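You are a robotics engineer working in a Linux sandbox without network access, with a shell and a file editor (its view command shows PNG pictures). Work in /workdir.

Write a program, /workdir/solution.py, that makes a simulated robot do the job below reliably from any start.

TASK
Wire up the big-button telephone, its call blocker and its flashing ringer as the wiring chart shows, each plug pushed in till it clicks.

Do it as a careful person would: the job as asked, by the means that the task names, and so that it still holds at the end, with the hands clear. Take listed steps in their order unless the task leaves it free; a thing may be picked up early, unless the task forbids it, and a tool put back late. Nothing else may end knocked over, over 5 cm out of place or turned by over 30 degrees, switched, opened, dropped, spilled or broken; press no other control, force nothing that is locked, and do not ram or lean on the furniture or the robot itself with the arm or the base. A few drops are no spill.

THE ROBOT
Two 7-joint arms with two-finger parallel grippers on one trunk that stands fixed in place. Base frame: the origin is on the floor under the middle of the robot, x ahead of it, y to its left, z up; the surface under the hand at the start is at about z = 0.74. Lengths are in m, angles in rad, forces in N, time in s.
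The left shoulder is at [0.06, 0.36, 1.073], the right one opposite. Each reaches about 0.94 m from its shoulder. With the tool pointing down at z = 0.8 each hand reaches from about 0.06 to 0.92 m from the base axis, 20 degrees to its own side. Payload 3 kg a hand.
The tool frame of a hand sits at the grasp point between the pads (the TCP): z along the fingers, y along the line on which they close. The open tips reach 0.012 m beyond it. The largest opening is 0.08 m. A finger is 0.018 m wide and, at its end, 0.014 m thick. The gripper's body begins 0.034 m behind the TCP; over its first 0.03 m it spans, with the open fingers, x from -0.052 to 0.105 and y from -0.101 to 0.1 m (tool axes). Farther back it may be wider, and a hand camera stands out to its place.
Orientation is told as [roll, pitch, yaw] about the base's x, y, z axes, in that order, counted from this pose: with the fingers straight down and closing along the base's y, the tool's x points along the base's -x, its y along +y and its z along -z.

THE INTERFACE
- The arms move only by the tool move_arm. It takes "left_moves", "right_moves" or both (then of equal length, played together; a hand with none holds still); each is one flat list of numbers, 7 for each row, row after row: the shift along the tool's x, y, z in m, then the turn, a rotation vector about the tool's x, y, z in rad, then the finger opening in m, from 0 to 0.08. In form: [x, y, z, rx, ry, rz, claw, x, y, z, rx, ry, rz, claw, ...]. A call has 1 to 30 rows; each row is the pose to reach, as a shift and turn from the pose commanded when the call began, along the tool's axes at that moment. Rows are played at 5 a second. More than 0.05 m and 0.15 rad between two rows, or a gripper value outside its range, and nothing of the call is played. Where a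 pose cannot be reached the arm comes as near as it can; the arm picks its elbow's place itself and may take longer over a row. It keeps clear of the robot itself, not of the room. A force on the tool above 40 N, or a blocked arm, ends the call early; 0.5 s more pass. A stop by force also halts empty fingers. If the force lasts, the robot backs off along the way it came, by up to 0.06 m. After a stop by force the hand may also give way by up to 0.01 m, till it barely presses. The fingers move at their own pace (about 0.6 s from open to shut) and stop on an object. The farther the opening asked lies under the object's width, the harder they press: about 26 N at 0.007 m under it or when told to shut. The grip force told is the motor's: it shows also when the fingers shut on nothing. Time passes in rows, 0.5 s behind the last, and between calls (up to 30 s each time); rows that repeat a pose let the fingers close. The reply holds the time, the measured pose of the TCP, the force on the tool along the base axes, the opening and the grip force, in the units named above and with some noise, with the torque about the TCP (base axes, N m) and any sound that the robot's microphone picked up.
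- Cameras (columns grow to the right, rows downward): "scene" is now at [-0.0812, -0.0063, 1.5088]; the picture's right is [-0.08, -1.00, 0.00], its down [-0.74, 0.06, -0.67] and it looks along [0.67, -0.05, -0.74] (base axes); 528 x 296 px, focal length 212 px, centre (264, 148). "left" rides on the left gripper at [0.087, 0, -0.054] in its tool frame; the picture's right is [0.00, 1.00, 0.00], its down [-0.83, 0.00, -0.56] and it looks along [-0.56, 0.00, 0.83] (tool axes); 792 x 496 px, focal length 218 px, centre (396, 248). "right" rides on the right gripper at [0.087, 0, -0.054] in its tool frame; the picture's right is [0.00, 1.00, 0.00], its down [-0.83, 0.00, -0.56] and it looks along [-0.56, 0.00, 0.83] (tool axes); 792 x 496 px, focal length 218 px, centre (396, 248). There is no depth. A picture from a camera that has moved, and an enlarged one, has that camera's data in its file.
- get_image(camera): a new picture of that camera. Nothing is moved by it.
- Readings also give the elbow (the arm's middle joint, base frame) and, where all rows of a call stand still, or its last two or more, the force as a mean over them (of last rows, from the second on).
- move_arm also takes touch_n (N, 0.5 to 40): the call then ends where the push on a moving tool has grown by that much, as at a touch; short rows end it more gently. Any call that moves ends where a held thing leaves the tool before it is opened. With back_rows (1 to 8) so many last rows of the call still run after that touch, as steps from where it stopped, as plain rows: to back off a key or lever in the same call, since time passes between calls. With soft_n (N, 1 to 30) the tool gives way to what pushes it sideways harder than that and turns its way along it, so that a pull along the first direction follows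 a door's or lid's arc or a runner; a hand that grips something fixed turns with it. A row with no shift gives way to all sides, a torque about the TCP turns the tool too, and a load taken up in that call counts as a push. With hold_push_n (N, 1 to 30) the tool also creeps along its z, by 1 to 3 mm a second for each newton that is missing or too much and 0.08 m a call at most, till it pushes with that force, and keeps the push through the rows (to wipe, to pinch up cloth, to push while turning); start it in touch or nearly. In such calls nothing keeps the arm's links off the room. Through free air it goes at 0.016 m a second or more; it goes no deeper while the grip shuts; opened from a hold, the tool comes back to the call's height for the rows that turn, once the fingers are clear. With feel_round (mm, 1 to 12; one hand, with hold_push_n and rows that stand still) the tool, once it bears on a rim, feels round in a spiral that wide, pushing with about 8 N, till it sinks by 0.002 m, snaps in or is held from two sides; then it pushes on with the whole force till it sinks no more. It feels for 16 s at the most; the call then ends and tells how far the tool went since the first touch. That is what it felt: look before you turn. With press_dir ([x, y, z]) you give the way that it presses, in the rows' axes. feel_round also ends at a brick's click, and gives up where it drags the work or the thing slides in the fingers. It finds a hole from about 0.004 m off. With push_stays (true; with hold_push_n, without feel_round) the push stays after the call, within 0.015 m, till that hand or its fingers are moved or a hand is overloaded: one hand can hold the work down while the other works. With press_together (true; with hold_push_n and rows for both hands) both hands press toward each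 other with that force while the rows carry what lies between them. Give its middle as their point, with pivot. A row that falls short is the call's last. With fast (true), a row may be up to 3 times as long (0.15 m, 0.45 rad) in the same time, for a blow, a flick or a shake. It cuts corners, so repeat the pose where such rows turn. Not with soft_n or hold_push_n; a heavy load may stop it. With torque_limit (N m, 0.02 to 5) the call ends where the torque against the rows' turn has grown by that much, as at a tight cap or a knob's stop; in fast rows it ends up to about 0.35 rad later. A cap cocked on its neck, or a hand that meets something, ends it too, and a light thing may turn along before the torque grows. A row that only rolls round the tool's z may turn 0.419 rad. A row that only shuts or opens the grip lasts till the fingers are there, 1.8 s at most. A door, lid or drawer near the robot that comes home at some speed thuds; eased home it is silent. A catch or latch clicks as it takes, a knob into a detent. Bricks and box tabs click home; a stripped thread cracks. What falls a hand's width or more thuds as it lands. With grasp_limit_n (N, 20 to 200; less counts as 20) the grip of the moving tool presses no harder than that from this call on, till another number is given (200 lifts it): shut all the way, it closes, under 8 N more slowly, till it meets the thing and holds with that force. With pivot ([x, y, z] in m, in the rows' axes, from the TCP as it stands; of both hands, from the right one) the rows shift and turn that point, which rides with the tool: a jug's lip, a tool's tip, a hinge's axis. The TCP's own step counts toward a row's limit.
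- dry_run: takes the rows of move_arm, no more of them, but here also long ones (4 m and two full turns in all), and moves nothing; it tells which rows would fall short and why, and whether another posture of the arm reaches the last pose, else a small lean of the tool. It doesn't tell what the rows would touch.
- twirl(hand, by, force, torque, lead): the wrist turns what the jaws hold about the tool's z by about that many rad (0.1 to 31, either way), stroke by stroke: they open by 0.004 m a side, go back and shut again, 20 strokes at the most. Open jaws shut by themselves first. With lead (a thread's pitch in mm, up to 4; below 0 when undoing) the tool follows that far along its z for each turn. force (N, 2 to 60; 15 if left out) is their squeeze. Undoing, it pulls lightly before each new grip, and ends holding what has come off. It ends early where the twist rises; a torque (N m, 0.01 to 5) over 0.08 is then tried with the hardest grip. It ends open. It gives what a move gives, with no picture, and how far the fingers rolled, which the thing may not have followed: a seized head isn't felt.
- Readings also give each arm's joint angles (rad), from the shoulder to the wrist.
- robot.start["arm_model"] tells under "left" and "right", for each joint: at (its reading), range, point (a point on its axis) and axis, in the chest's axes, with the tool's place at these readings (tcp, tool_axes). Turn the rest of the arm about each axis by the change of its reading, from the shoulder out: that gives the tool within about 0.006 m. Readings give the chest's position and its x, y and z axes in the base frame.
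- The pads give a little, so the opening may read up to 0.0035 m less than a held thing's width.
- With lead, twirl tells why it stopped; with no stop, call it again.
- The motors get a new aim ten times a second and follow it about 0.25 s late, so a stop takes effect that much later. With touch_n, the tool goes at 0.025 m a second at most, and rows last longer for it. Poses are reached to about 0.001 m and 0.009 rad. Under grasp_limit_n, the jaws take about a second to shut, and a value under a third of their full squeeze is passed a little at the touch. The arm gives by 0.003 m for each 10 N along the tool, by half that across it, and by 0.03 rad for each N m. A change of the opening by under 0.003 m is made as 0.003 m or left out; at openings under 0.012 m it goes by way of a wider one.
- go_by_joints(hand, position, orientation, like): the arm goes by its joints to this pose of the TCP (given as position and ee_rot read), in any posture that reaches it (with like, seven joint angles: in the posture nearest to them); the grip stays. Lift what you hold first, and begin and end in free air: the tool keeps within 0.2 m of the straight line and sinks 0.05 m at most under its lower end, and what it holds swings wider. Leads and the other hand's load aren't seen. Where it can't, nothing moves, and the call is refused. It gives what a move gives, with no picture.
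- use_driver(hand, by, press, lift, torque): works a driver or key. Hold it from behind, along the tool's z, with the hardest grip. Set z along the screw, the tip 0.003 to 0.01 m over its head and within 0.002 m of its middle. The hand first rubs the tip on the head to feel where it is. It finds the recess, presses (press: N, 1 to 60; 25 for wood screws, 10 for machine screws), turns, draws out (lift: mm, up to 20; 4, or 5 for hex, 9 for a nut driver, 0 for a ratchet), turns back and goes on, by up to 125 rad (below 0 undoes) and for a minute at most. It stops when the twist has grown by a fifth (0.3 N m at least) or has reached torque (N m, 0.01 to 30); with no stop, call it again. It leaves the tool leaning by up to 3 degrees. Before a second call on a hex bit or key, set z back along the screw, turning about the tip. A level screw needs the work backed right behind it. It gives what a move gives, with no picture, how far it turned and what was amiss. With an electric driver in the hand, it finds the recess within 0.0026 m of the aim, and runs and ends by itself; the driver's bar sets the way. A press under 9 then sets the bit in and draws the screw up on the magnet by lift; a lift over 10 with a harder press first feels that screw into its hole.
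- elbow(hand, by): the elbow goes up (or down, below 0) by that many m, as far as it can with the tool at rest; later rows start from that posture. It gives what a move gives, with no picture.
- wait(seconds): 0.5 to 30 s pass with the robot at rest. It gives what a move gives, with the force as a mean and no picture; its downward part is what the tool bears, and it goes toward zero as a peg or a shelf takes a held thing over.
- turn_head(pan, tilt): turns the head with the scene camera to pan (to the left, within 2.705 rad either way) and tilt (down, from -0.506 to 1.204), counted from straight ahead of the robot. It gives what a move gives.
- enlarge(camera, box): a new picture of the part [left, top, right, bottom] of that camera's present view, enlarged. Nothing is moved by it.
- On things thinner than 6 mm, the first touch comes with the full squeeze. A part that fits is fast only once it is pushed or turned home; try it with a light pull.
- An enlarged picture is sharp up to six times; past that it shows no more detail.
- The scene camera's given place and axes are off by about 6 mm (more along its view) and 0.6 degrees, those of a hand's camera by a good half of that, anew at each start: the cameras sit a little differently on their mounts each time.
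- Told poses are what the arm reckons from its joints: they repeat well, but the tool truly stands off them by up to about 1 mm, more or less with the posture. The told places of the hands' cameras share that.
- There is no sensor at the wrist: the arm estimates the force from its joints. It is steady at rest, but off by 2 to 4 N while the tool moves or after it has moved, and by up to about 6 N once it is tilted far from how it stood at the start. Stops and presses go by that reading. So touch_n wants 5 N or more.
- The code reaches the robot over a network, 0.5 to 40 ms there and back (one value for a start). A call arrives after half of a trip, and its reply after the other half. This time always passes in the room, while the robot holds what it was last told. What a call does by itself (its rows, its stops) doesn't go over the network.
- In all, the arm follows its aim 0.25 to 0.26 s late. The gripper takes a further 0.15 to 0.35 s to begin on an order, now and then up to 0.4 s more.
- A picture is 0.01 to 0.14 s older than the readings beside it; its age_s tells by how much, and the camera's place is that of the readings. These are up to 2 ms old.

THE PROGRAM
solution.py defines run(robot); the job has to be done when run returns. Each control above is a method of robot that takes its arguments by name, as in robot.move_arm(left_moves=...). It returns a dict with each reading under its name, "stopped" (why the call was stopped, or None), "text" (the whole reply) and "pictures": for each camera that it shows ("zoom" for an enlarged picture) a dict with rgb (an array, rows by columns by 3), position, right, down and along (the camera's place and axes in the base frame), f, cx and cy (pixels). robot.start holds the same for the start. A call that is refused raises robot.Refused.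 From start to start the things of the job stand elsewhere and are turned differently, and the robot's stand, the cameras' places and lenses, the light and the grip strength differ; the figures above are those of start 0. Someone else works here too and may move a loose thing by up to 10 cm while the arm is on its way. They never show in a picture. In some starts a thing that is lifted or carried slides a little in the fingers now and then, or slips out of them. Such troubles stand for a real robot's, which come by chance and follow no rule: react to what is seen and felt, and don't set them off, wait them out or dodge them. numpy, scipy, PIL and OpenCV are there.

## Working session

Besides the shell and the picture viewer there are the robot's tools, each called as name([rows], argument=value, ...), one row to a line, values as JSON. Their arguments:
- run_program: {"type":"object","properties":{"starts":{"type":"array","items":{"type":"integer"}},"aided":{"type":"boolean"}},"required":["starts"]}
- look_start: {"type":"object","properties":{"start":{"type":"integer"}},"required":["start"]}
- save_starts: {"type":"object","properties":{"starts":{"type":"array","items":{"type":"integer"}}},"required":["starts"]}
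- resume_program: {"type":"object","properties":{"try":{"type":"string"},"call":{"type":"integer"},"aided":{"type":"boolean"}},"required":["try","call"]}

Start 0 reads:
t: 0.0
left_position: [0.4837, 0.04, 1.0341]
left_ee_rot: [0.0, 0.0, 0.0]
left_contact_force: [0.0, 0.0, 0.0]
left_moment: [0.0, 0.0, 0.0]
left_finger_gap: 0.0799
left_gripper_force: 0.0
left_joint angles: [0.496, -0.01, 0.152, 2.18, 0.002, 0.972, 0.646]
left_elbow: [0.123, 0.3121, 1.3899]
right_position: [0.5828, -0.3691, 1.0781]
right_ee_rot: [0.0, 0.0, 0.0]
right_contact_force: [0.0, 0.0, 0.0]
right_moment: [0.0, 0.0, 0.0]
right_finger_gap: 0.0799
right_gripper_force: 0.1
right_joint angles: [-0.023, -0.077, 0.003, 2.142, 0.0, 1.077, -0.017]
right_elbow: [0.118, -0.3609, 1.3939]
chest position: [-0.0001, -0.0, 1.0731]
chest axes: [[1.0, 0.0002, 0.0], [-0.0002, 1.0, 0.0], [0.0, 0.0, 1.0]]
head pan, tilt: [-0.077, 0.834]
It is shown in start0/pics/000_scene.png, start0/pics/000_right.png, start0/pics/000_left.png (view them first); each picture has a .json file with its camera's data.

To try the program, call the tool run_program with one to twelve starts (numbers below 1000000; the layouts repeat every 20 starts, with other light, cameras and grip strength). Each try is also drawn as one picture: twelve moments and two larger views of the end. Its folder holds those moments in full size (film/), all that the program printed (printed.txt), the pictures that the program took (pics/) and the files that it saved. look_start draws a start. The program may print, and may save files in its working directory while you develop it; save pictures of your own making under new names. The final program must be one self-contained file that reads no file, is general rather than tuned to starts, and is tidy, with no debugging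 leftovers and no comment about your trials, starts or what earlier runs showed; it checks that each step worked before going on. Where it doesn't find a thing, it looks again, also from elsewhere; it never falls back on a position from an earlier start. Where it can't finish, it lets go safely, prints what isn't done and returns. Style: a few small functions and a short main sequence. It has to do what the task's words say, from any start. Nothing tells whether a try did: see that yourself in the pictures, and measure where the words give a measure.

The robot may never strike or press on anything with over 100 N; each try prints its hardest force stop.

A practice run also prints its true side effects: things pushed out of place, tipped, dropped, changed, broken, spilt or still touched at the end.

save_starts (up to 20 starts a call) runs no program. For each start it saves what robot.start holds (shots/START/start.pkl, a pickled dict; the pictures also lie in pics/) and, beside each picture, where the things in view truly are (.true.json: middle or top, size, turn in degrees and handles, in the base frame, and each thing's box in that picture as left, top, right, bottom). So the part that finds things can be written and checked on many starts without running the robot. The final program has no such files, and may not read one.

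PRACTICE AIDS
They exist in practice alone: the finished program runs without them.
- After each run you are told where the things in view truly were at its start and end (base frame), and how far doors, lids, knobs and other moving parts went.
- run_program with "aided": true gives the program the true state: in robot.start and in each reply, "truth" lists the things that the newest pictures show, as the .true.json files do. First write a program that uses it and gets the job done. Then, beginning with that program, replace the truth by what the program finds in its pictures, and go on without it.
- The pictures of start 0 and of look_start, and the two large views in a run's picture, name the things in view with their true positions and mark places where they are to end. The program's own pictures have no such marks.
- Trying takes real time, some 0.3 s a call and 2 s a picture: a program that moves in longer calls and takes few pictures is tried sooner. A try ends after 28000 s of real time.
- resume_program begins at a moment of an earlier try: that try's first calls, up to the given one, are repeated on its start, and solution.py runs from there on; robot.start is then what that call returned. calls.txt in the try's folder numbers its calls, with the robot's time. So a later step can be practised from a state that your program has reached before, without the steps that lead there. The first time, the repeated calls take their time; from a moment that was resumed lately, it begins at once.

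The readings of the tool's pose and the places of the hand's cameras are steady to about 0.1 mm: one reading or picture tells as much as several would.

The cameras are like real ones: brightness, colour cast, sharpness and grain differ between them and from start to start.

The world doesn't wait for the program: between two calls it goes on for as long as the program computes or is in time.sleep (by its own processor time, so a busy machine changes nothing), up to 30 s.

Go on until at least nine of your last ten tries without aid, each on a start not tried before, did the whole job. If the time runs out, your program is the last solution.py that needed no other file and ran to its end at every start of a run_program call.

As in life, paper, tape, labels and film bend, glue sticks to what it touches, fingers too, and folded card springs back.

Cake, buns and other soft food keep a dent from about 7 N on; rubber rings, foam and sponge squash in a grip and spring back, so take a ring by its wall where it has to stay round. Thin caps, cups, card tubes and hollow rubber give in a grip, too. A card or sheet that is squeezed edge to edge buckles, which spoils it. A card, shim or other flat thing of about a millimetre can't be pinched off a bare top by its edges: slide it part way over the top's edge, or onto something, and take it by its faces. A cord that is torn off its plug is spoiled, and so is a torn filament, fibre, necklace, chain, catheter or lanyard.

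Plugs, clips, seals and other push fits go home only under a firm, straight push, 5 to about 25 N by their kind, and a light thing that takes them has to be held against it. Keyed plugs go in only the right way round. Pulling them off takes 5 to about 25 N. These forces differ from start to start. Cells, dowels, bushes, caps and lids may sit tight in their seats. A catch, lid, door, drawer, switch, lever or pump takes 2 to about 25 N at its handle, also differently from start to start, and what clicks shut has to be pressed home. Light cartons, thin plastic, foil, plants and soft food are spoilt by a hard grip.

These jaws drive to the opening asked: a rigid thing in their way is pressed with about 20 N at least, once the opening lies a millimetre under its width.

```bash
cd /workdir; ls -laR . | head -50; cat start0/pics/*.json; nproc; free -g; python3 -V
```

```text
.:
total 16
drwxr-xr-x  4 agent agent 4096 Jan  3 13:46 .
drwxr-xr-x 22 root  root  4096 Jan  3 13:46 ..
drwxr-xr-x  2 agent agent 4096 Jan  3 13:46 pics
drwxr-xr-x  3 agent agent 4096 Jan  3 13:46 start0

./pics:
total 8
drwxr-xr-x 2 agent agent 4096 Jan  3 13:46 .
drwxr-xr-x 4 agent agent 4096 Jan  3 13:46 ..

./start0:
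total 12
drwxr-xr-x 3 agent agent 4096 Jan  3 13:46 .
drwxr-xr-x 4 agent agent 4096 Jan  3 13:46 ..
drwxr-xr-x 2 agent agent 4096 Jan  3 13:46 pics

./start0/pics:
total 1184
drwxr-xr-x 2 agent agent   4096 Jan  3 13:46 .
drwxr-xr-x 3 agent agent   4096 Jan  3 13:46 ..
-rw-r--r-- 1 agent agent    194 Jan  1  1970 000_left.json
-rw-r--r-- 1 agent agent 480182 Jan  1  1970 000_left.png
-rw-r--r-- 1 agent agent    196 Jan  1  1970 000_right.json
-rw-r--r-- 1 agent agent 479601 Jan  1  1970 000_right.png
-rw-r--r-- 1 agent agent    201 Jan  1  1970 000_scene.json
-rw-r--r-- 1 agent agent 224682 Jan  1  1970 000_scene.png
{"position": [0.3973, 0.0399, 1.088], "right": [-0.0003, 1.0, 0.0004], "down": [0.8265, 0.0001, 0.5628], "along": [0.5628, 0.0006, -0.8265], "f": 218.1, "cx": 396.0, "cy": 248.0, "age_s": 0.042}{"position": [0.4957, -0.3695, 1.1324], "right": [-0.0003, 1.0, 0.0001], "down": [0.8265, 0.0002, 0.5631], "along": [0.5631, 0.0002, -0.8265], "f": 218.1, "cx": 396.0, "cy": 248.0, "age_s": 0.031}{"position": [-0.0812, -0.0063, 1.5088], "right": [-0.0762, -0.9971, 0.0], "down": [-0.7382, 0.0564, -0.6722], "along": [0.6702, -0.0512, -0.7404], "f": 212.1, "cx": 264.0, "cy": 148.0, "age_s": 0.022}2
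               total        used        free      shared  buff/cache   available
Mem:               3           0           3           0           0           3
Swap:              0           0           0
Python 3.13.15
```

View /workdir/start0/pics/000_scene.png

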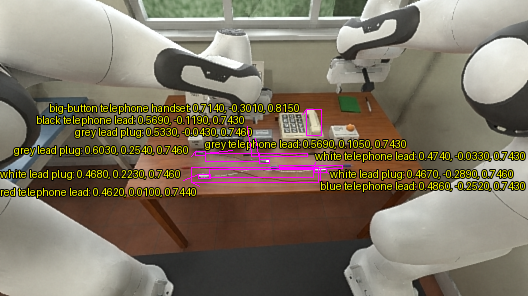

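View /workdir/start0/pics/000_right.png

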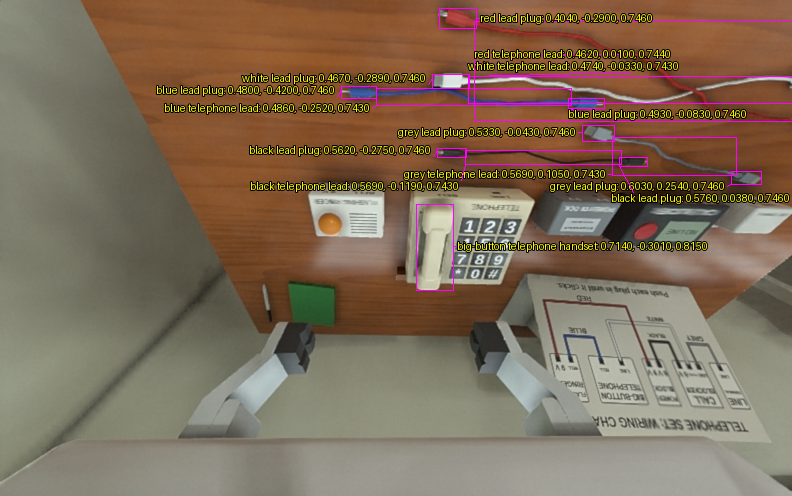

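View /workdir/start0/pics/000_left.png

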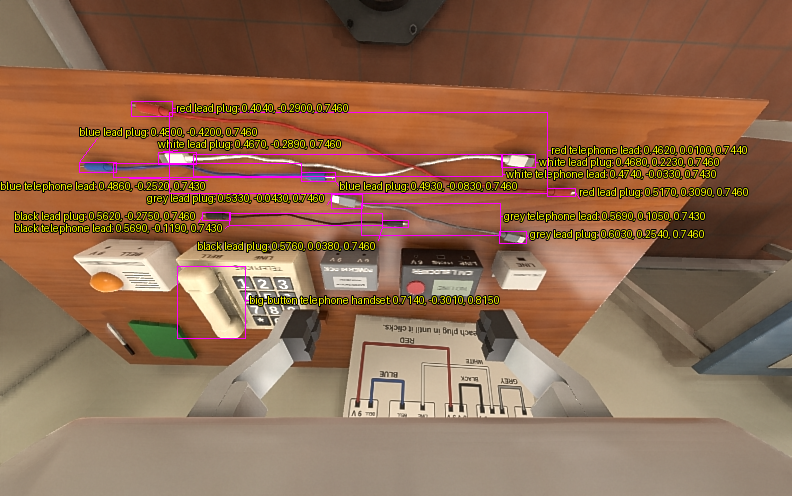

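save_starts(starts=[0,1,2,3,4,5,6,7,8,9,10,11,12,13,14,15,16,17,18,19])

```text
shots/0: start.pkl, pics/000_scene.true.json, pics/000_right.true.json, pics/000_left.true.json
shots/1: start.pkl, pics/000_scene.true.json, pics/000_right.true.json, pics/000_left.true.json
shots/2: start.pkl, pics/000_scene.true.json, pics/000_right.true.json, pics/000_left.true.json
shots/3: start.pkl, pics/000_scene.true.json, pics/000_right.true.json, pics/000_left.true.json
shots/4: start.pkl, pics/000_scene.true.json, pics/000_right.true.json, pics/000_left.true.json
shots/5: start.pkl, pics/000_scene.true.json, pics/000_right.true.json, pics/000_left.true.json
shots/6: start.pkl, pics/000_scene.true.json, pics/000_right.true.json, pics/000_left.true.json
shots/7: start.pkl, pics/000_scene.true.json, pics/000_right.true.json, pics/000_left.true.json
shots/8: start.pkl, pics/000_scene.true.json, pics/000_right.true.json, pics/000_left.true.json
shots/9: start.pkl, pics/000_scene.true.json, pics/000_right.true.json, pics/000_left.true.json
shots/10: start.pkl, pics/000_scene.true.json, pics/000_right.true.json, pics/000_left.true.json
shots/11: start.pkl, pics/000_scene.true.json, pics/000_right.true.json, pics/000_left.true.json
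shots/12: start.pkl, pics/000_scene.true.json, pics/000_right.true.json, pics/000_left.true.json
shots/13: start.pkl, pics/000_scene.true.json, pics/000_right.true.json, pics/000_left.true.json
shots/14: start.pkl, pics/000_scene.true.json, pics/000_right.true.json, pics/000_left.true.json
shots/15: start.pkl, pics/000_scene.true.json, pics/000_right.true.json, pics/000_left.true.json
shots/16: start.pkl, pics/000_scene.true.json, pics/000_right.true.json, pics/000_left.true.json
shots/17: start.pkl, pics/000_scene.true.json, pics/000_right.true.json, pics/000_left.true.json
shots/18: start.pkl, pics/000_scene.true.json, pics/000_right.true.json, pics/000_left.true.json
shots/19: start.pkl, pics/000_scene.true.json, pics/000_right.true.json, pics/000_left.true.json
```

look_start(start=1)

```text
t: 0.0
left_position: [0.5344, 0.1596, 1.0009]
left_ee_rot: [0.0, 0.002, 0.0]
left_contact_force: [0.0, 0.0, 0.0]
left_moment: [0.0, 0.0, 0.0]
left_finger_gap: 0.0799
left_gripper_force: 0.1
left_joint angles: [0.297, -0.01, 0.103, 2.274, 0.002, 0.878, 0.398]
left_elbow: [0.1329, 0.3291, 1.39]
right_position: [0.583, -0.3144, 1.0808]
right_ee_rot: [0.0, 0.0, 0.0]
right_contact_force: [0.0, 0.0, 0.0]
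right_moment: [0.0, 0.0, 0.0]
right_finger_gap: 0.0799
right_gripper_force: 0.0
right_joint angles: [0.051, -0.073, 0.037, 2.129, 0.003, 1.086, 0.084]
right_elbow: [0.119, -0.354, 1.3939]
chest position: [-0.0001, -0.0, 1.0728]
chest axes: [[1.0, -0.0001, 0.0], [0.0001, 1.0, 0.0], [0.0, 0.0, 1.0]]
head pan, tilt: [-0.129, 0.756]
pictures: runs/002_start1/pics/000_scene.png, runs/002_start1/pics/000_right.png, runs/002_start1/pics/000_left.png
```

```bash
cd /workdir; ls shots/0 shots/0/pics; cat shots/0/pics/000_left.true.json; python3 -c "
import pickle
d=pickle.load(open('shots/0/start.pkl','rb'))
for k,v in d.items():
    if k!='pictures': print(k,':',v)
print({k:list(v.keys()) for k,v in d['pictures'].items()})
"; pip list 2>/dev/null
```

```text
shots/0:
pics
start.pkl

shots/0/pics:
000_left.json
000_left.png
000_left.true.json
000_right.json
000_right.png
000_right.true.json
000_scene.json
000_scene.png
000_scene.true.json
{"time_s": 0.0, "things": [{"name": "grey telephone lead", "centre": [0.569, 0.105, 0.743], "corners": [[0.598, 0.232, 0.746], [0.538, -0.021, 0.746], [0.538, -0.021, 0.746], [0.598, 0.232, 0.746]], "top_z": 0.747, "box": [361, 203, 500, 235]}, {"name": "grey lead plug", "centre": [0.603, 0.254, 0.746], "size": [0.015, 0.012, 0.05], "yaw": -13.0, "tilt": 90, "foot_top_z": [0.74, 0.752], "box": [499, 231, 526, 243]}, {"name": "grey lead plug", "centre": [0.533, -0.043, 0.746], "size": [0.015, 0.012, 0.05], "yaw": 167.0, "tilt": 90, "foot_top_z": [0.74, 0.752], "box": [331, 194, 362, 208]}, {"name": "white telephone lead", "centre": [0.474, -0.033, 0.743], "corners": [[0.466, 0.2, 0.746], [0.466, 0.2, 0.746], [0.467, -0.266, 0.746], [0.467, -0.266, 0.746]], "top_z": 0.746, "box": [193, 154, 502, 176]}, {"name": "white lead plug", "centre": [0.468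, 0.223, 0.746], "size": [0.015, 0.012, 0.05], "yaw": -6.0, "tilt": 90, "foot_top_z": [0.74, 0.752], "box": [501, 154, 535, 167]}, {"name": "white lead plug", "centre": [0.467, -0.289, 0.746], "size": [0.015, 0.012, 0.05], "yaw": 180.0, "tilt": 90, "foot_top_z": [0.74, 0.752], "box": [158, 152, 196, 164]}, {"name": "blue telephone lead", "centre": [0.486, -0.252, 0.743], "corners": [[0.492, -0.107, 0.746], [0.481, -0.397, 0.746], [0.481, -0.397, 0.746], [0.492, -0.107, 0.746]], "top_z": 0.747, "box": [113, 163, 301, 177]}, {"name": "blue lead plug", "centre": [0.493, -0.083, 0.746], "size": [0.012, 0.012, 0.051], "yaw": -2.0, "tilt": 90, "foot_top_z": [0.74, 0.752], "box": [301, 172, 335, 181]}, {"name": "blue lead plug", "centre": [0.48, -0.42, 0.746], "size": [0.012, 0.012, 0.051], "yaw": 178.0, "tilt": 90, "foot_top_z": [0.74, 0.752], "box": [79, 162, 116, 172]}, {"name": "black telephone lead", "centre": [0.569, -0.119, 0.743], "corners": [[0.575, 0.016, 0.746], [0.563, -0.253, 0.746], [0.563, -0.253, 0.746], [0.575, 0.016, 0.746]], "top_z": 0.747, "box": [229, 213, 382, 225]}, {"name": "black lead plug", "centre": [0.576, 0.038, 0.746], "size": [0.012, 0.012, 0.046], "yaw": -3.0, "tilt": 90, "foot_top_z": [0.74, 0.753], "box": [382, 220, 408, 227]}, {"name": "black lead plug", "centre": [0.562, -0.275, 0.746], "size": [0.012, 0.012, 0.046], "yaw": 177.0, "tilt": 90, "foot_top_z": [0.74, 0.753], "box": [202, 212, 230, 220]}, {"name": "red telephone lead", "centre": [0.462, 0.01, 0.744], "corners": [[0.516, 0.287, 0.746], [0.408, -0.269, 0.746], [0.408, -0.269, 0.746], [0.516, 0.287, 0.746]], "top_z": 0.746, "box": [169, 112, 547, 193]}, {"name": "red lead plug", "centre": [0.517, 0.309, 0.746], "size": [0.012, 0.012, 0.046], "yaw": -2.0, "tilt": 90, "foot_top_z": [0.738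, 0.754], "box": [547, 188, 575, 196]}, {"name": "red lead plug", "centre": [0.404, -0.29, 0.746], "size": [0.012, 0.012, 0.046], "yaw": 169.0, "tilt": 90, "foot_top_z": [0.738, 0.754], "box": [131, 101, 172, 116]}, {"name": "big-button telephone handset", "centre": [0.714, -0.301, 0.815], "size": [0.046, 0.176, 0.034], "yaw": -92.0, "tilt": 0, "foot_top_z": [0.798, 0.832], "box": [177, 266, 245, 338]}]}stopped : None
text : t: 0.0
left_position: [0.4837, 0.04, 1.0341]
left_ee_rot: [0.0, 0.0, 0.0]
left_contact_force: [0.0, 0.0, 0.0]
left_moment: [0.0, 0.0, 0.0]
left_finger_gap: 0.0799
left_gripper_force: 0.0
left_joint angles: [0.496, -0.01, 0.152, 2.18, 0.002, 0.972, 0.646]
left_elbow: [0.123, 0.3121, 1.3899]
right_position: [0.5828, -0.3691, 1.0781]
right_ee_rot: [0.0, 0.0, 0.0]
right_contact_force: [0.0, 0.0, 0.0]
right_moment: [0.0, 0.0, 0.0]
right_finger_gap: 0.0799
right_gripper_force: 0.1
right_joint angles: [-0.023, -0.077, 0.003, 2.142, 0.0, 1.077, -0.017]
right_elbow: [0.118, -0.3609, 1.3939]
chest position: [-0.0001, -0.0, 1.0731]
chest axes: [[1.0, 0.0002, 0.0], [-0.0002, 1.0, 0.0], [0.0, 0.0, 1.0]]
head pan, tilt: [-0.077, 0.834]
t : 0.0
left_position : [0.4837, 0.04, 1.0341]
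left_ee_rot : [0.0, 0.0, 0.0]
left_contact_force : [0.0, 0.0, 0.0]
left_moment : [0.0, 0.0, 0.0]
left_finger_gap : 0.0799
left_gripper_force : 0.0
left_joint angles : [0.496, -0.01, 0.152, 2.18, 0.002, 0.972, 0.646]
left_elbow : [0.123, 0.3121, 1.3899]
right_position : [0.5828, -0.3691, 1.0781]
right_ee_rot : [0.0, 0.0, 0.0]
right_contact_force : [0.0, 0.0, 0.0]
right_moment : [0.0, 0.0, 0.0]
right_finger_gap : 0.0799
right_gripper_force : 0.1
right_joint angles : [-0.023, -0.077, 0.003, 2.142, 0.0, 1.077, -0.017]
right_elbow : [0.118, -0.3609, 1.3939]
chest position : [-0.0001, -0.0, 1.0731]
chest axes : [[1.0, 0.0002, 0.0], [-0.0002, 1.0, 0.0], [0.0, 0.0, 1.0]]
head pan, tilt : [-0.077, 0.834]
arm_model : {'left': {'at': [0.49498, -0.00995, 0.15202, 2.18027, 0.00175, 0.97128, 0.64577], 'range': [[-2.86234, 2.86234], [-1.72788, 1.72788], [-2.86234, 2.86234], [0.10472, 3.03687], [-2.86234, 2.86234], [-0.57596, 3.12414], [-3.64774, 2.07694]], 'point': [[0.06, 0.36, 0.0], [0.06, 0.36, 0.0], [0.0572, 0.3615, 0.316], [0.1231, 0.3118, 0.3168], [0.4133, 0.0928, 0.1682], [0.4133, 0.0928, 0.1682], [0.4836, 0.0398, 0.0612]], 'axis': [[0.0, 0.0, -1.0], [0.475, 0.88, 0.0], [0.0088, -0.0047, -1.0], [0.6028, 0.7979, 0.0015], [-0.6593, 0.4969, 0.5643], [0.602, 0.7985, 0.0001], [0.0, -0.0001, 1.0]], 'slides': [False, False, False, False, False, False, False], 'tcp': [0.4836, 0.0398, -0.0388], 'tool_axes': [[-1.0, 0.0002, 0.0], [0.0002, 1.0, 0.0001], [0.0, 0.0001, -1.0]]}, 'right': {'at': [-0.02199, -0.07749, 0.00384, 2.14187, 0.00035, 1.07722, -0.01815], 'range': [[-2.86234, 2.86234], [-1.72788, 1.72788], [-2.86234, 2.86234], [0.10472, 3.03687], [-2.86234, 2.86234], [-0.57596, 3.12414], [-3.64774, 2.07694]], 'point': [[0.06, -0.36, 0.0], [0.06, -0.36, 0.0], [0.0355, -0.3595, 0.3151], [0.1178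, -0.361, 0.3214], [0.495, -0.3678, 0.2121], [0.495, -0.3678, 0.2121], [0.5829, -0.3694, 0.1051]], 'axis': [[0.0, 0.0, 1.0], [0.022, 0.9998, 0.0], [-0.0774, 0.0017, 0.997], [0.0181, 0.9998, -0.0003], [0.8805, -0.0161, -0.4739], [0.0183, 0.9998, 0.0], [-0.0001, 0.0, -1.0]], 'slides': [False, False, False, False, False, False, False], 'tcp': [0.5829, -0.3694, 0.0051], 'tool_axes': [[-1.0, 0.0001, 0.0001], [0.0001, 1.0, 0.0], [-0.0001, 0.0, -1.0]]}}
{'scene': ['position', 'right', 'down', 'along', 'f', 'cx', 'cy', 'age_s', 'rgb'], 'right': ['position', 'right', 'down', 'along', 'f', 'cx', 'cy', 'age_s', 'rgb'], 'left': ['position', 'right', 'down', 'along', 'f', 'cx', 'cy', 'age_s', 'rgb']}
```

```bash
cd /workdir; mkdir -p tmp; python3 -c "
from PIL import Image
import numpy as np
for j in range(0,20,4):
    W=Image.new('RGB',(792*2,496*2))
    for i in range(4):
        im=Image.open(f'shots/{j+i}/pics/000_left.png').rotate(180)
        W.paste(im,((i%2)*792,(i//2)*496))
    W.save(f'tmp/left_{j}.png')
"
```

```text
(no output)
```

View /workdir/tmp/left_0.png

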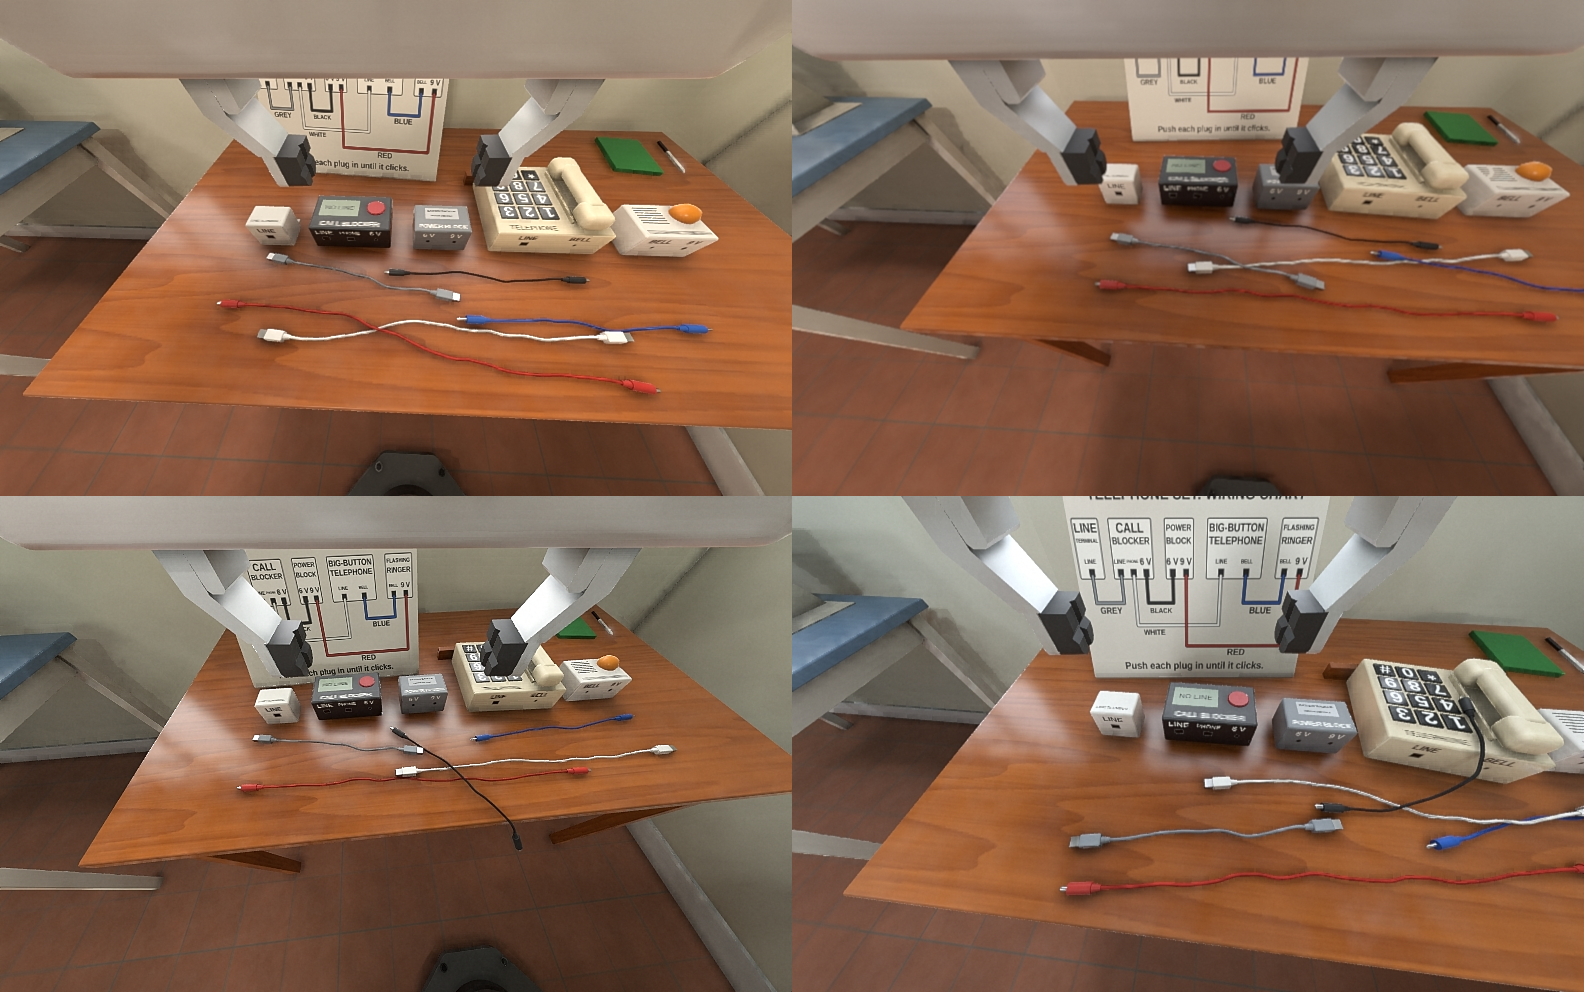

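View /workdir/tmp/left_4.png

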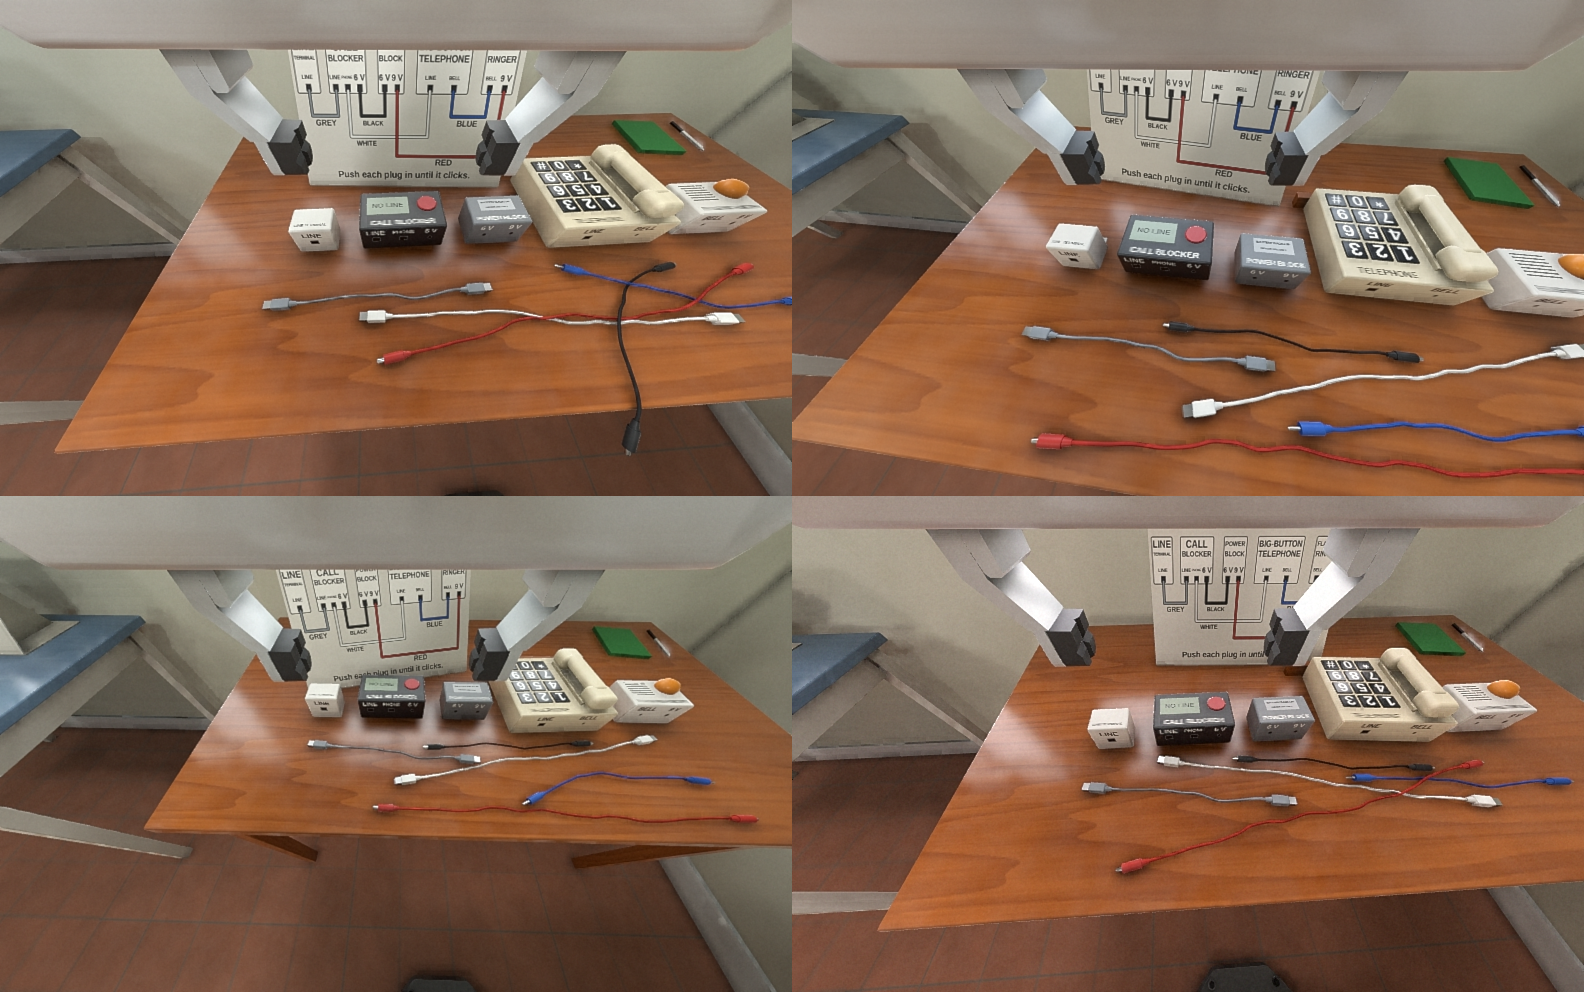

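View /workdir/tmp/left_8.png

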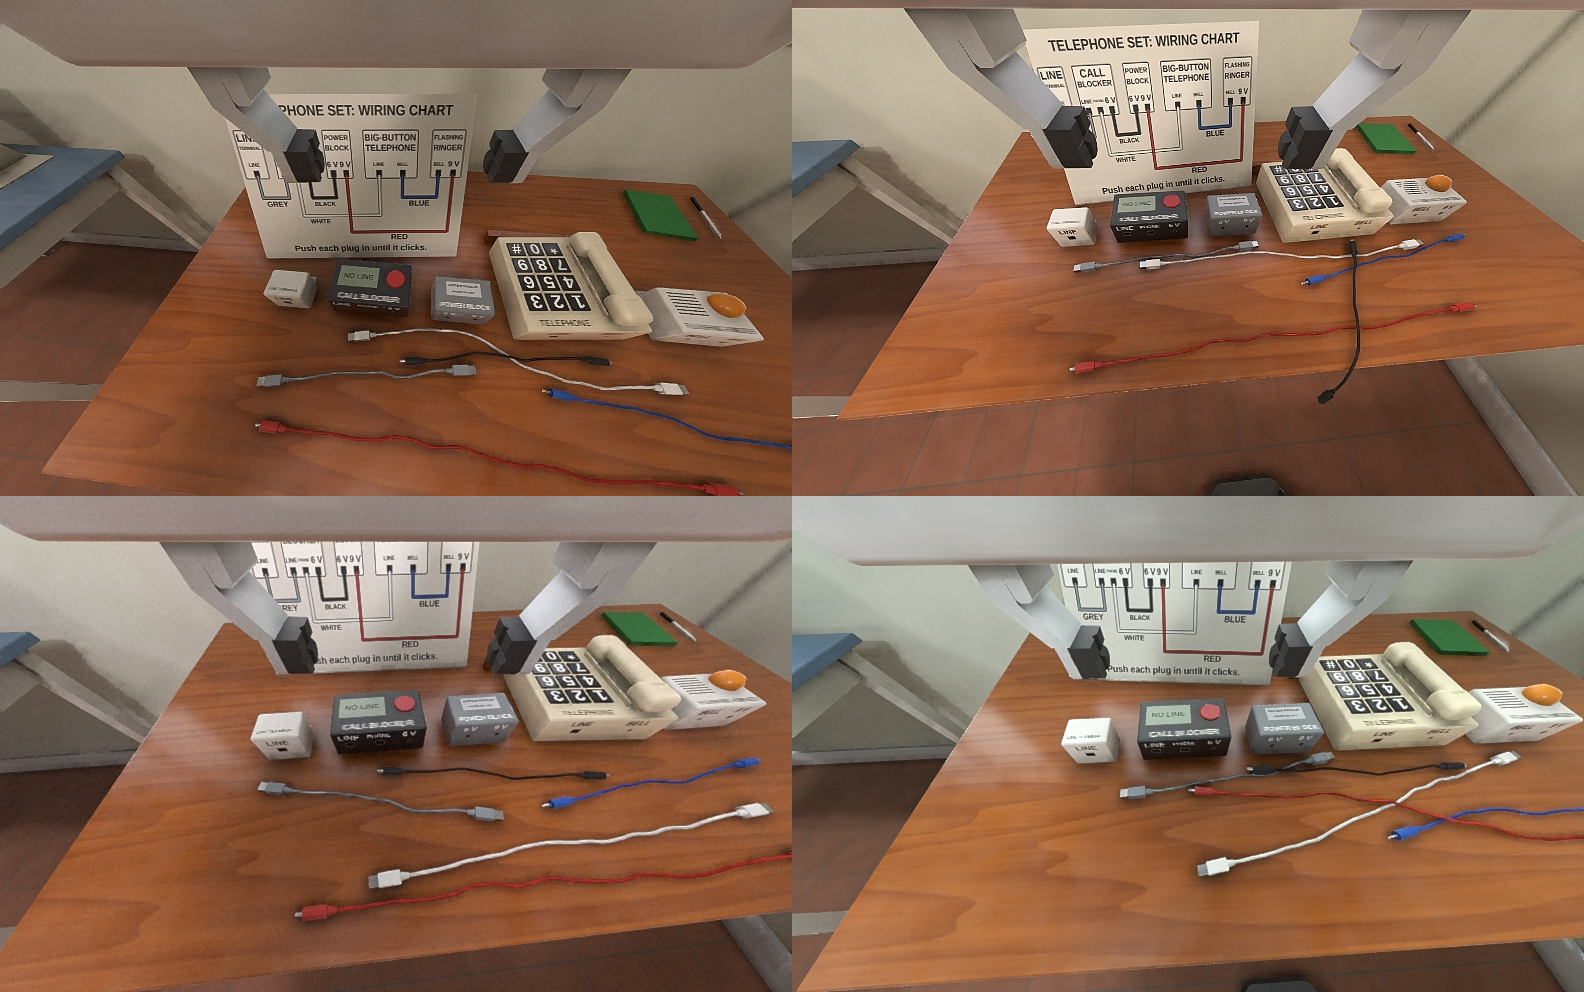

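View /workdir/tmp/left_12.png

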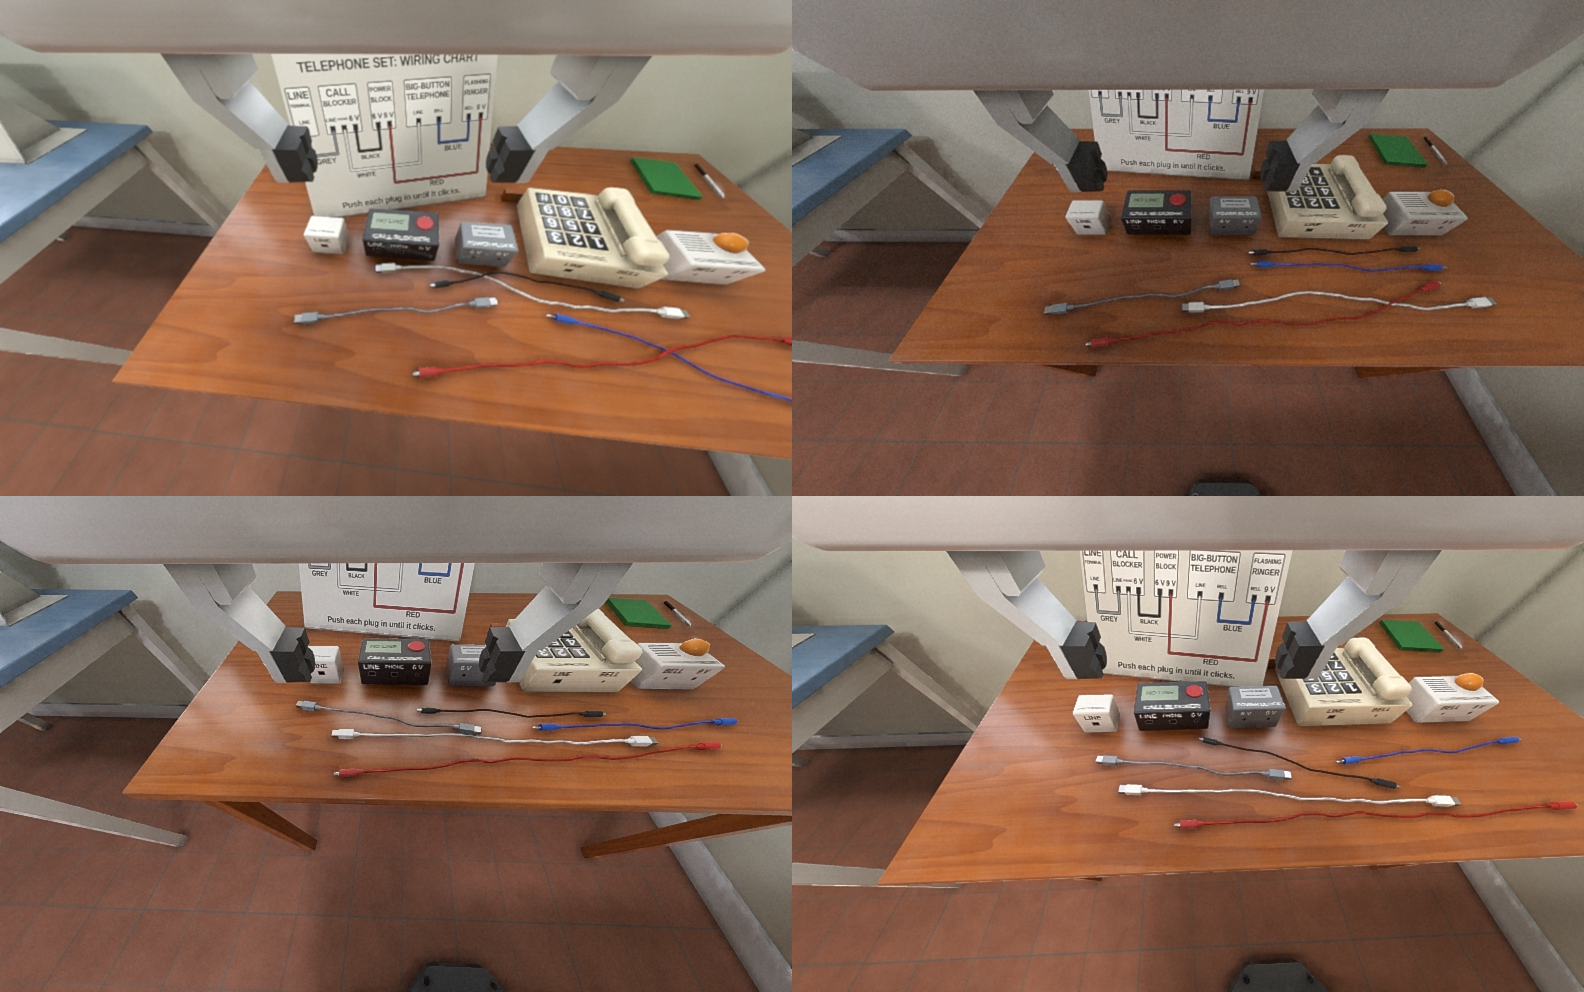

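View /workdir/tmp/left_16.png

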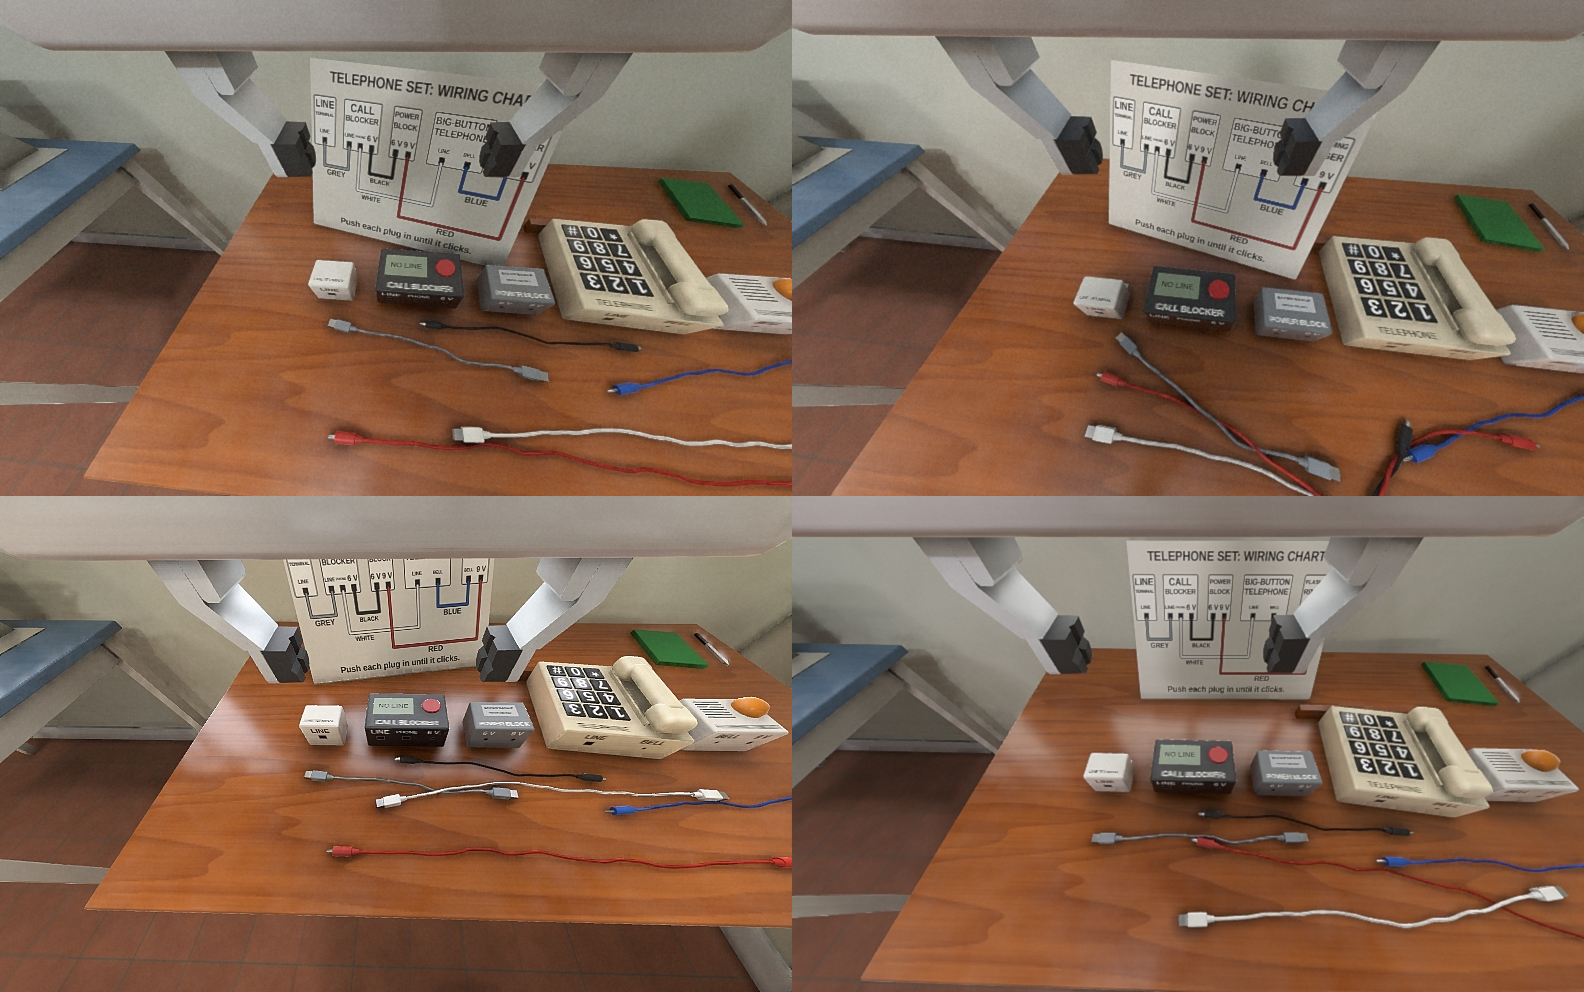

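```bash
cd /workdir; python3 -c "
import json,pickle
for s in range(20):
    seen={}
    for c in ['scene','left','right']:
        for t in json.load(open(f'shots/{s}/pics/000_{c}.true.json'))['things']:
            seen[(t['name'],tuple(t['centre']))]=t
    d=pickle.load(open(f'shots/{s}/start.pkl','rb'))
    print('start',s,'f',d['pictures']['left']['f'],d['pictures']['right']['f'],d['pictures']['scene']['f'], [ (t['centre'],t['yaw']) for (n,c),t in seen.items() if 'handset' in n], set(n for n,c in seen if 'lead' not in n and 'handset' not in n))
    print('   ',' '.join('%s(%d,%d,%d|%d,%d)'%(n[:3],c[0]*1000,c[1]*1000,c[2]*1000,t.get('yaw',999),t.get('tilt',999)) for (n,c),t in sorted(seen.items()) if 'plug' in n))
"
```

```text
start 0 f 218.1 218.1 212.1 [([0.714, -0.301, 0.815], -92.0)] set()
    bla(562,-275,746|177,90) bla(576,38,746|-3,90) blu(480,-420,746|178,90) blu(493,-83,746|-2,90) gre(533,-43,746|167,90) gre(603,254,746|-13,90) red(404,-290,746|169,90) red(517,309,746|-2,90) whi(467,-289,746|180,90) whi(468,223,746|-6,90)
start 1 f 218.1 218.1 236.3 [([0.825, -0.281, 0.815], -97.0)] set()
    bla(663,-246,746|169,90) bla(722,61,746|-11,90) blu(568,-497,746|167,90) blu(643,-168,746|-15,90) gre(596,-21,746|159,89) gre(678,274,746|-12,90) red(542,-328,746|175,90) red(592,282,746|-5,90) whi(621,138,746|3,90) whi(643,-377,746|-178,90)
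start 2 f 218.1 218.1 176.4 [] set()
    bla(473,73,705|137,39) bla(682,280,746|-38,90) blu(668,107,746|9,90) blu(723,-225,746|-171,90) gre(638,255,746|173,90) gre(666,560,746|-5,90) red(558,551,746|3,90) red(591,-61,746|-177,90) whi(589,263,746|5,90) whi(638,-251,746|-175,90)
start 3 f 218.1 218.1 204.1 [([0.791, -0.321, 0.815], -104.0)] set()
    bla(655,-58,746|-4,90) bla(791,-284,804|-112,90) blu(609,-183,746|10,90) blu(665,-515,746|-172,90) gre(615,270,746|3,90) gre(631,-36,746|-177,90) red(564,268,746|1,90) red(578,-344,746|-179,90) whi(646,-411,750|-175,91) whi(693,95,746|3,90)
start 4 f 218.1 218.1 216.8 [] {'wiring chart'}
    bla(455,-20,720|81,53) bla(680,-188,746|-165,90) blu(620,-354,746|-176,90) blu(675,-25,746|-20,89) gre(614,447,746|5,90) gre(640,142,746|-175,90) red(541,272,746|12,90) red(676,-318,746|-160,90) whi(593,-215,746|180,90) whi(596,300,746|1,90)
start 5 f 218.1 218.1 194.7 [([0.752, -0.246, 0.815], -96.0)] set()
    bla(581,-151,746|173,90) bla(620,159,746|-7,90) blu(501,-334,746|179,90) blu(505,3,746|-1,90) gre(572,53,746|173,90) gre(610,357,746|-7,90) red(467,-313,746|178,90) red(493,299,746|-2,90) whi(524,127,746|7,90) whi(588,-385,746|-173,90)
start 6 f 218.1 218.1 188.4 [] set()
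    bla(725,67,746|1,90) bla(733,-245,746|-179,90) blu(613,-101,746|24,90) blu(647,-428,746|171,90) gre(696,3,746|173,90) gre(731,307,746|-7,90) red(576,-447,746|178,90) red(597,165,746|-2,90) whi(651,125,746|9,90) whi(741,-382,746|-170,90)
start 7 f 218.1 218.1 177.5 [([0.774, -0.248, 0.815], -92.0)] set()
    bla(620,-228,746|177,90) bla(638,84,746|-3,90) blu(592,-448,746|180,90) blu(600,-111,746|-1,90) gre(560,38,746|176,90) gre(583,343,746|-4,90) red(468,267,746|15,90) red(625,-323,746|-170,90) whi(558,-290,746|173,90) whi(634,220,746|-9,90)
start 8 f 218.1 218.1 206.3 [] {'wiring chart'}
    bla(566,-312,746|174,90) bla(567,0,746|1,90) blu(451,-556,746|168,90) blu(520,-226,746|-12,90) gre(539,227,746|3,90) gre(553,-79,746|-179,90) red(415,-396,746|174,90) red(481,213,746|-6,90) whi(527,-406,746|177,90) whi(607,91,746|6,90)
start 9 f 218.1 218.1 218.7 [([0.829, -0.125, 0.815], -83.0)] set()
    bla(458,-12,669|159,21) bla(701,-112,747|-137,86) blu(631,-12,746|16,90) blu(728,-335,746|-165,90) gre(657,401,746|9,90) gre(706,99,746|-171,90) red(493,361,746|8,90) red(583,-245,746|-172,90) whi(663,281,746|7,90) whi(711,-230,746|-169,90)
start 10 f 218.1 218.1 181.4 [] {'wiring chart'}
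    bla(730,-118,746|179,90) bla(737,194,746|-1,90) blu(687,-45,746|11,90) blu(753,-375,746|-169,90) gre(670,64,746|173,90) gre(708,367,746|-7,90) red(562,277,746|6,90) red(621,-333,746|-174,90) whi(593,197,746|9,90) whi(676,-312,746|-171,90)
start 11 f 218.1 218.1 228.1 [([0.773, -0.114, 0.815], -87.0)] set()
    bla(633,177,746|-4,89) bla(638,-135,746|-178,90) blu(534,1,746|14,90) blu(566,-333,746|179,90) gre(595,376,746|6,90) gre(653,75,746|-168,90) red(526,-332,746|177,90) red(596,272,746|-6,90) whi(495,261,746|12,90) whi(651,-231,746|-164,90)
start 12 f 218.1 218.1 194.9 [([0.837, -0.333, 0.815], -100.0)] set()
    bla(721,-286,746|158,90) bla(744,19,746|9,90) blu(549,-492,746|157,90) blu(679,-182,746|-14,90) gre(681,254,746|5,90) gre(708,-51,746|-175,90) red(599,57,746|5,90) red(641,-551,746|172,90) whi(689,-379,746|173,90) whi(778,121,746|4,90)
start 13 f 218.1 218.1 214.8 [([0.853, -0.237, 0.815], -92.0)] set()
    bla(721,-25,746|1,90) bla(728,-338,746|-179,90) blu(684,-362,746|179,90) blu(692,-25,746|-1,90) gre(601,354,746|9,90) gre(647,52,746|-171,90) red(545,268,746|8,90) red(644,-332,746|-160,90) whi(603,112,746|2,90) whi(612,-399,746|-174,90)
start 14 f 218.1 218.1 221.0 [([0.869, -0.231, 0.815], -90.0)] set()
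    bla(709,-180,746|178,90) bla(719,132,746|-2,90) blu(677,-79,746|2,90) blu(690,-416,746|-178,90) gre(673,66,746|169,90) gre(731,366,746|-11,90) red(585,270,746|5,90) red(636,-340,746|-175,90) whi(646,-231,746|178,90) whi(662,285,746|-2,90)
start 15 f 218.1 218.1 219.6 [([0.816, -0.082, 0.815], -88.0)] set()
    bla(585,-39,746|163,90) bla(675,261,746|-17,90) blu(631,4,746|8,90) blu(676,-330,746|-172,90) gre(602,146,746|175,90) gre(631,450,746|-5,90) red(516,303,746|3,90) red(546,-309,746|-177,90) whi(553,-117,746|178,90) whi(573,398,746|-2,90)
start 16 f 218.1 218.1 189.0 [([0.692, -0.175, 0.815], -98.0)] set()
    bla(573,-85,746|173,90) bla(608,226,746|-7,90) blu(516,-47,746|7,90) blu(558,-382,746|-173,90) gre(536,84,746|167,90) gre(607,381,746|-13,90) red(413,-253,746|175,90) red(462,357,746|-5,90) whi(453,-327,746|179,90) whi(465,189,746|-1,90)
start 17 f 218.1 218.1 233.1 [([0.742, -0.278, 0.815], -96.0)] {'big-button telephone'}
    bla(549,-143,747|49,88) blu(532,-154,746|14,90) blu(606,-483,746|-167,90) gre(519,-17,746|165,90) gre(663,248,746|-39,90) red(545,-296,746|170,90) red(615,267,746|-16,90) whi(474,-244,746|175,90) whi(551,264,746|-8,90)
start 18 f 218.1 218.1 219.5 [([0.817, -0.203, 0.815], -97.0)] set()
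    bla(681,-81,746|173,90) bla(716,229,746|-7,90) blu(625,-99,746|4,90) blu(649,-435,746|-176,90) gre(653,78,746|174,90) gre(685,382,746|-6,90) red(553,-287,746|179,90) red(568,325,746|-1,90) whi(640,258,746|12,90) whi(649,-255,746|177,90)
start 19 f 218.1 218.1 194.9 [([0.761, -0.178, 0.815], -99.0)] set()
    bla(639,-86,746|174,90) bla(669,225,746|-6,90) blu(585,-390,746|178,90) blu(595,-53,746|-2,90) gre(630,94,746|180,90) gre(632,400,746|0,90) red(474,-352,746|163,90) red(624,239,746|-14,90) whi(527,257,746|1,90) whi(551,-256,746|-174,90)
```

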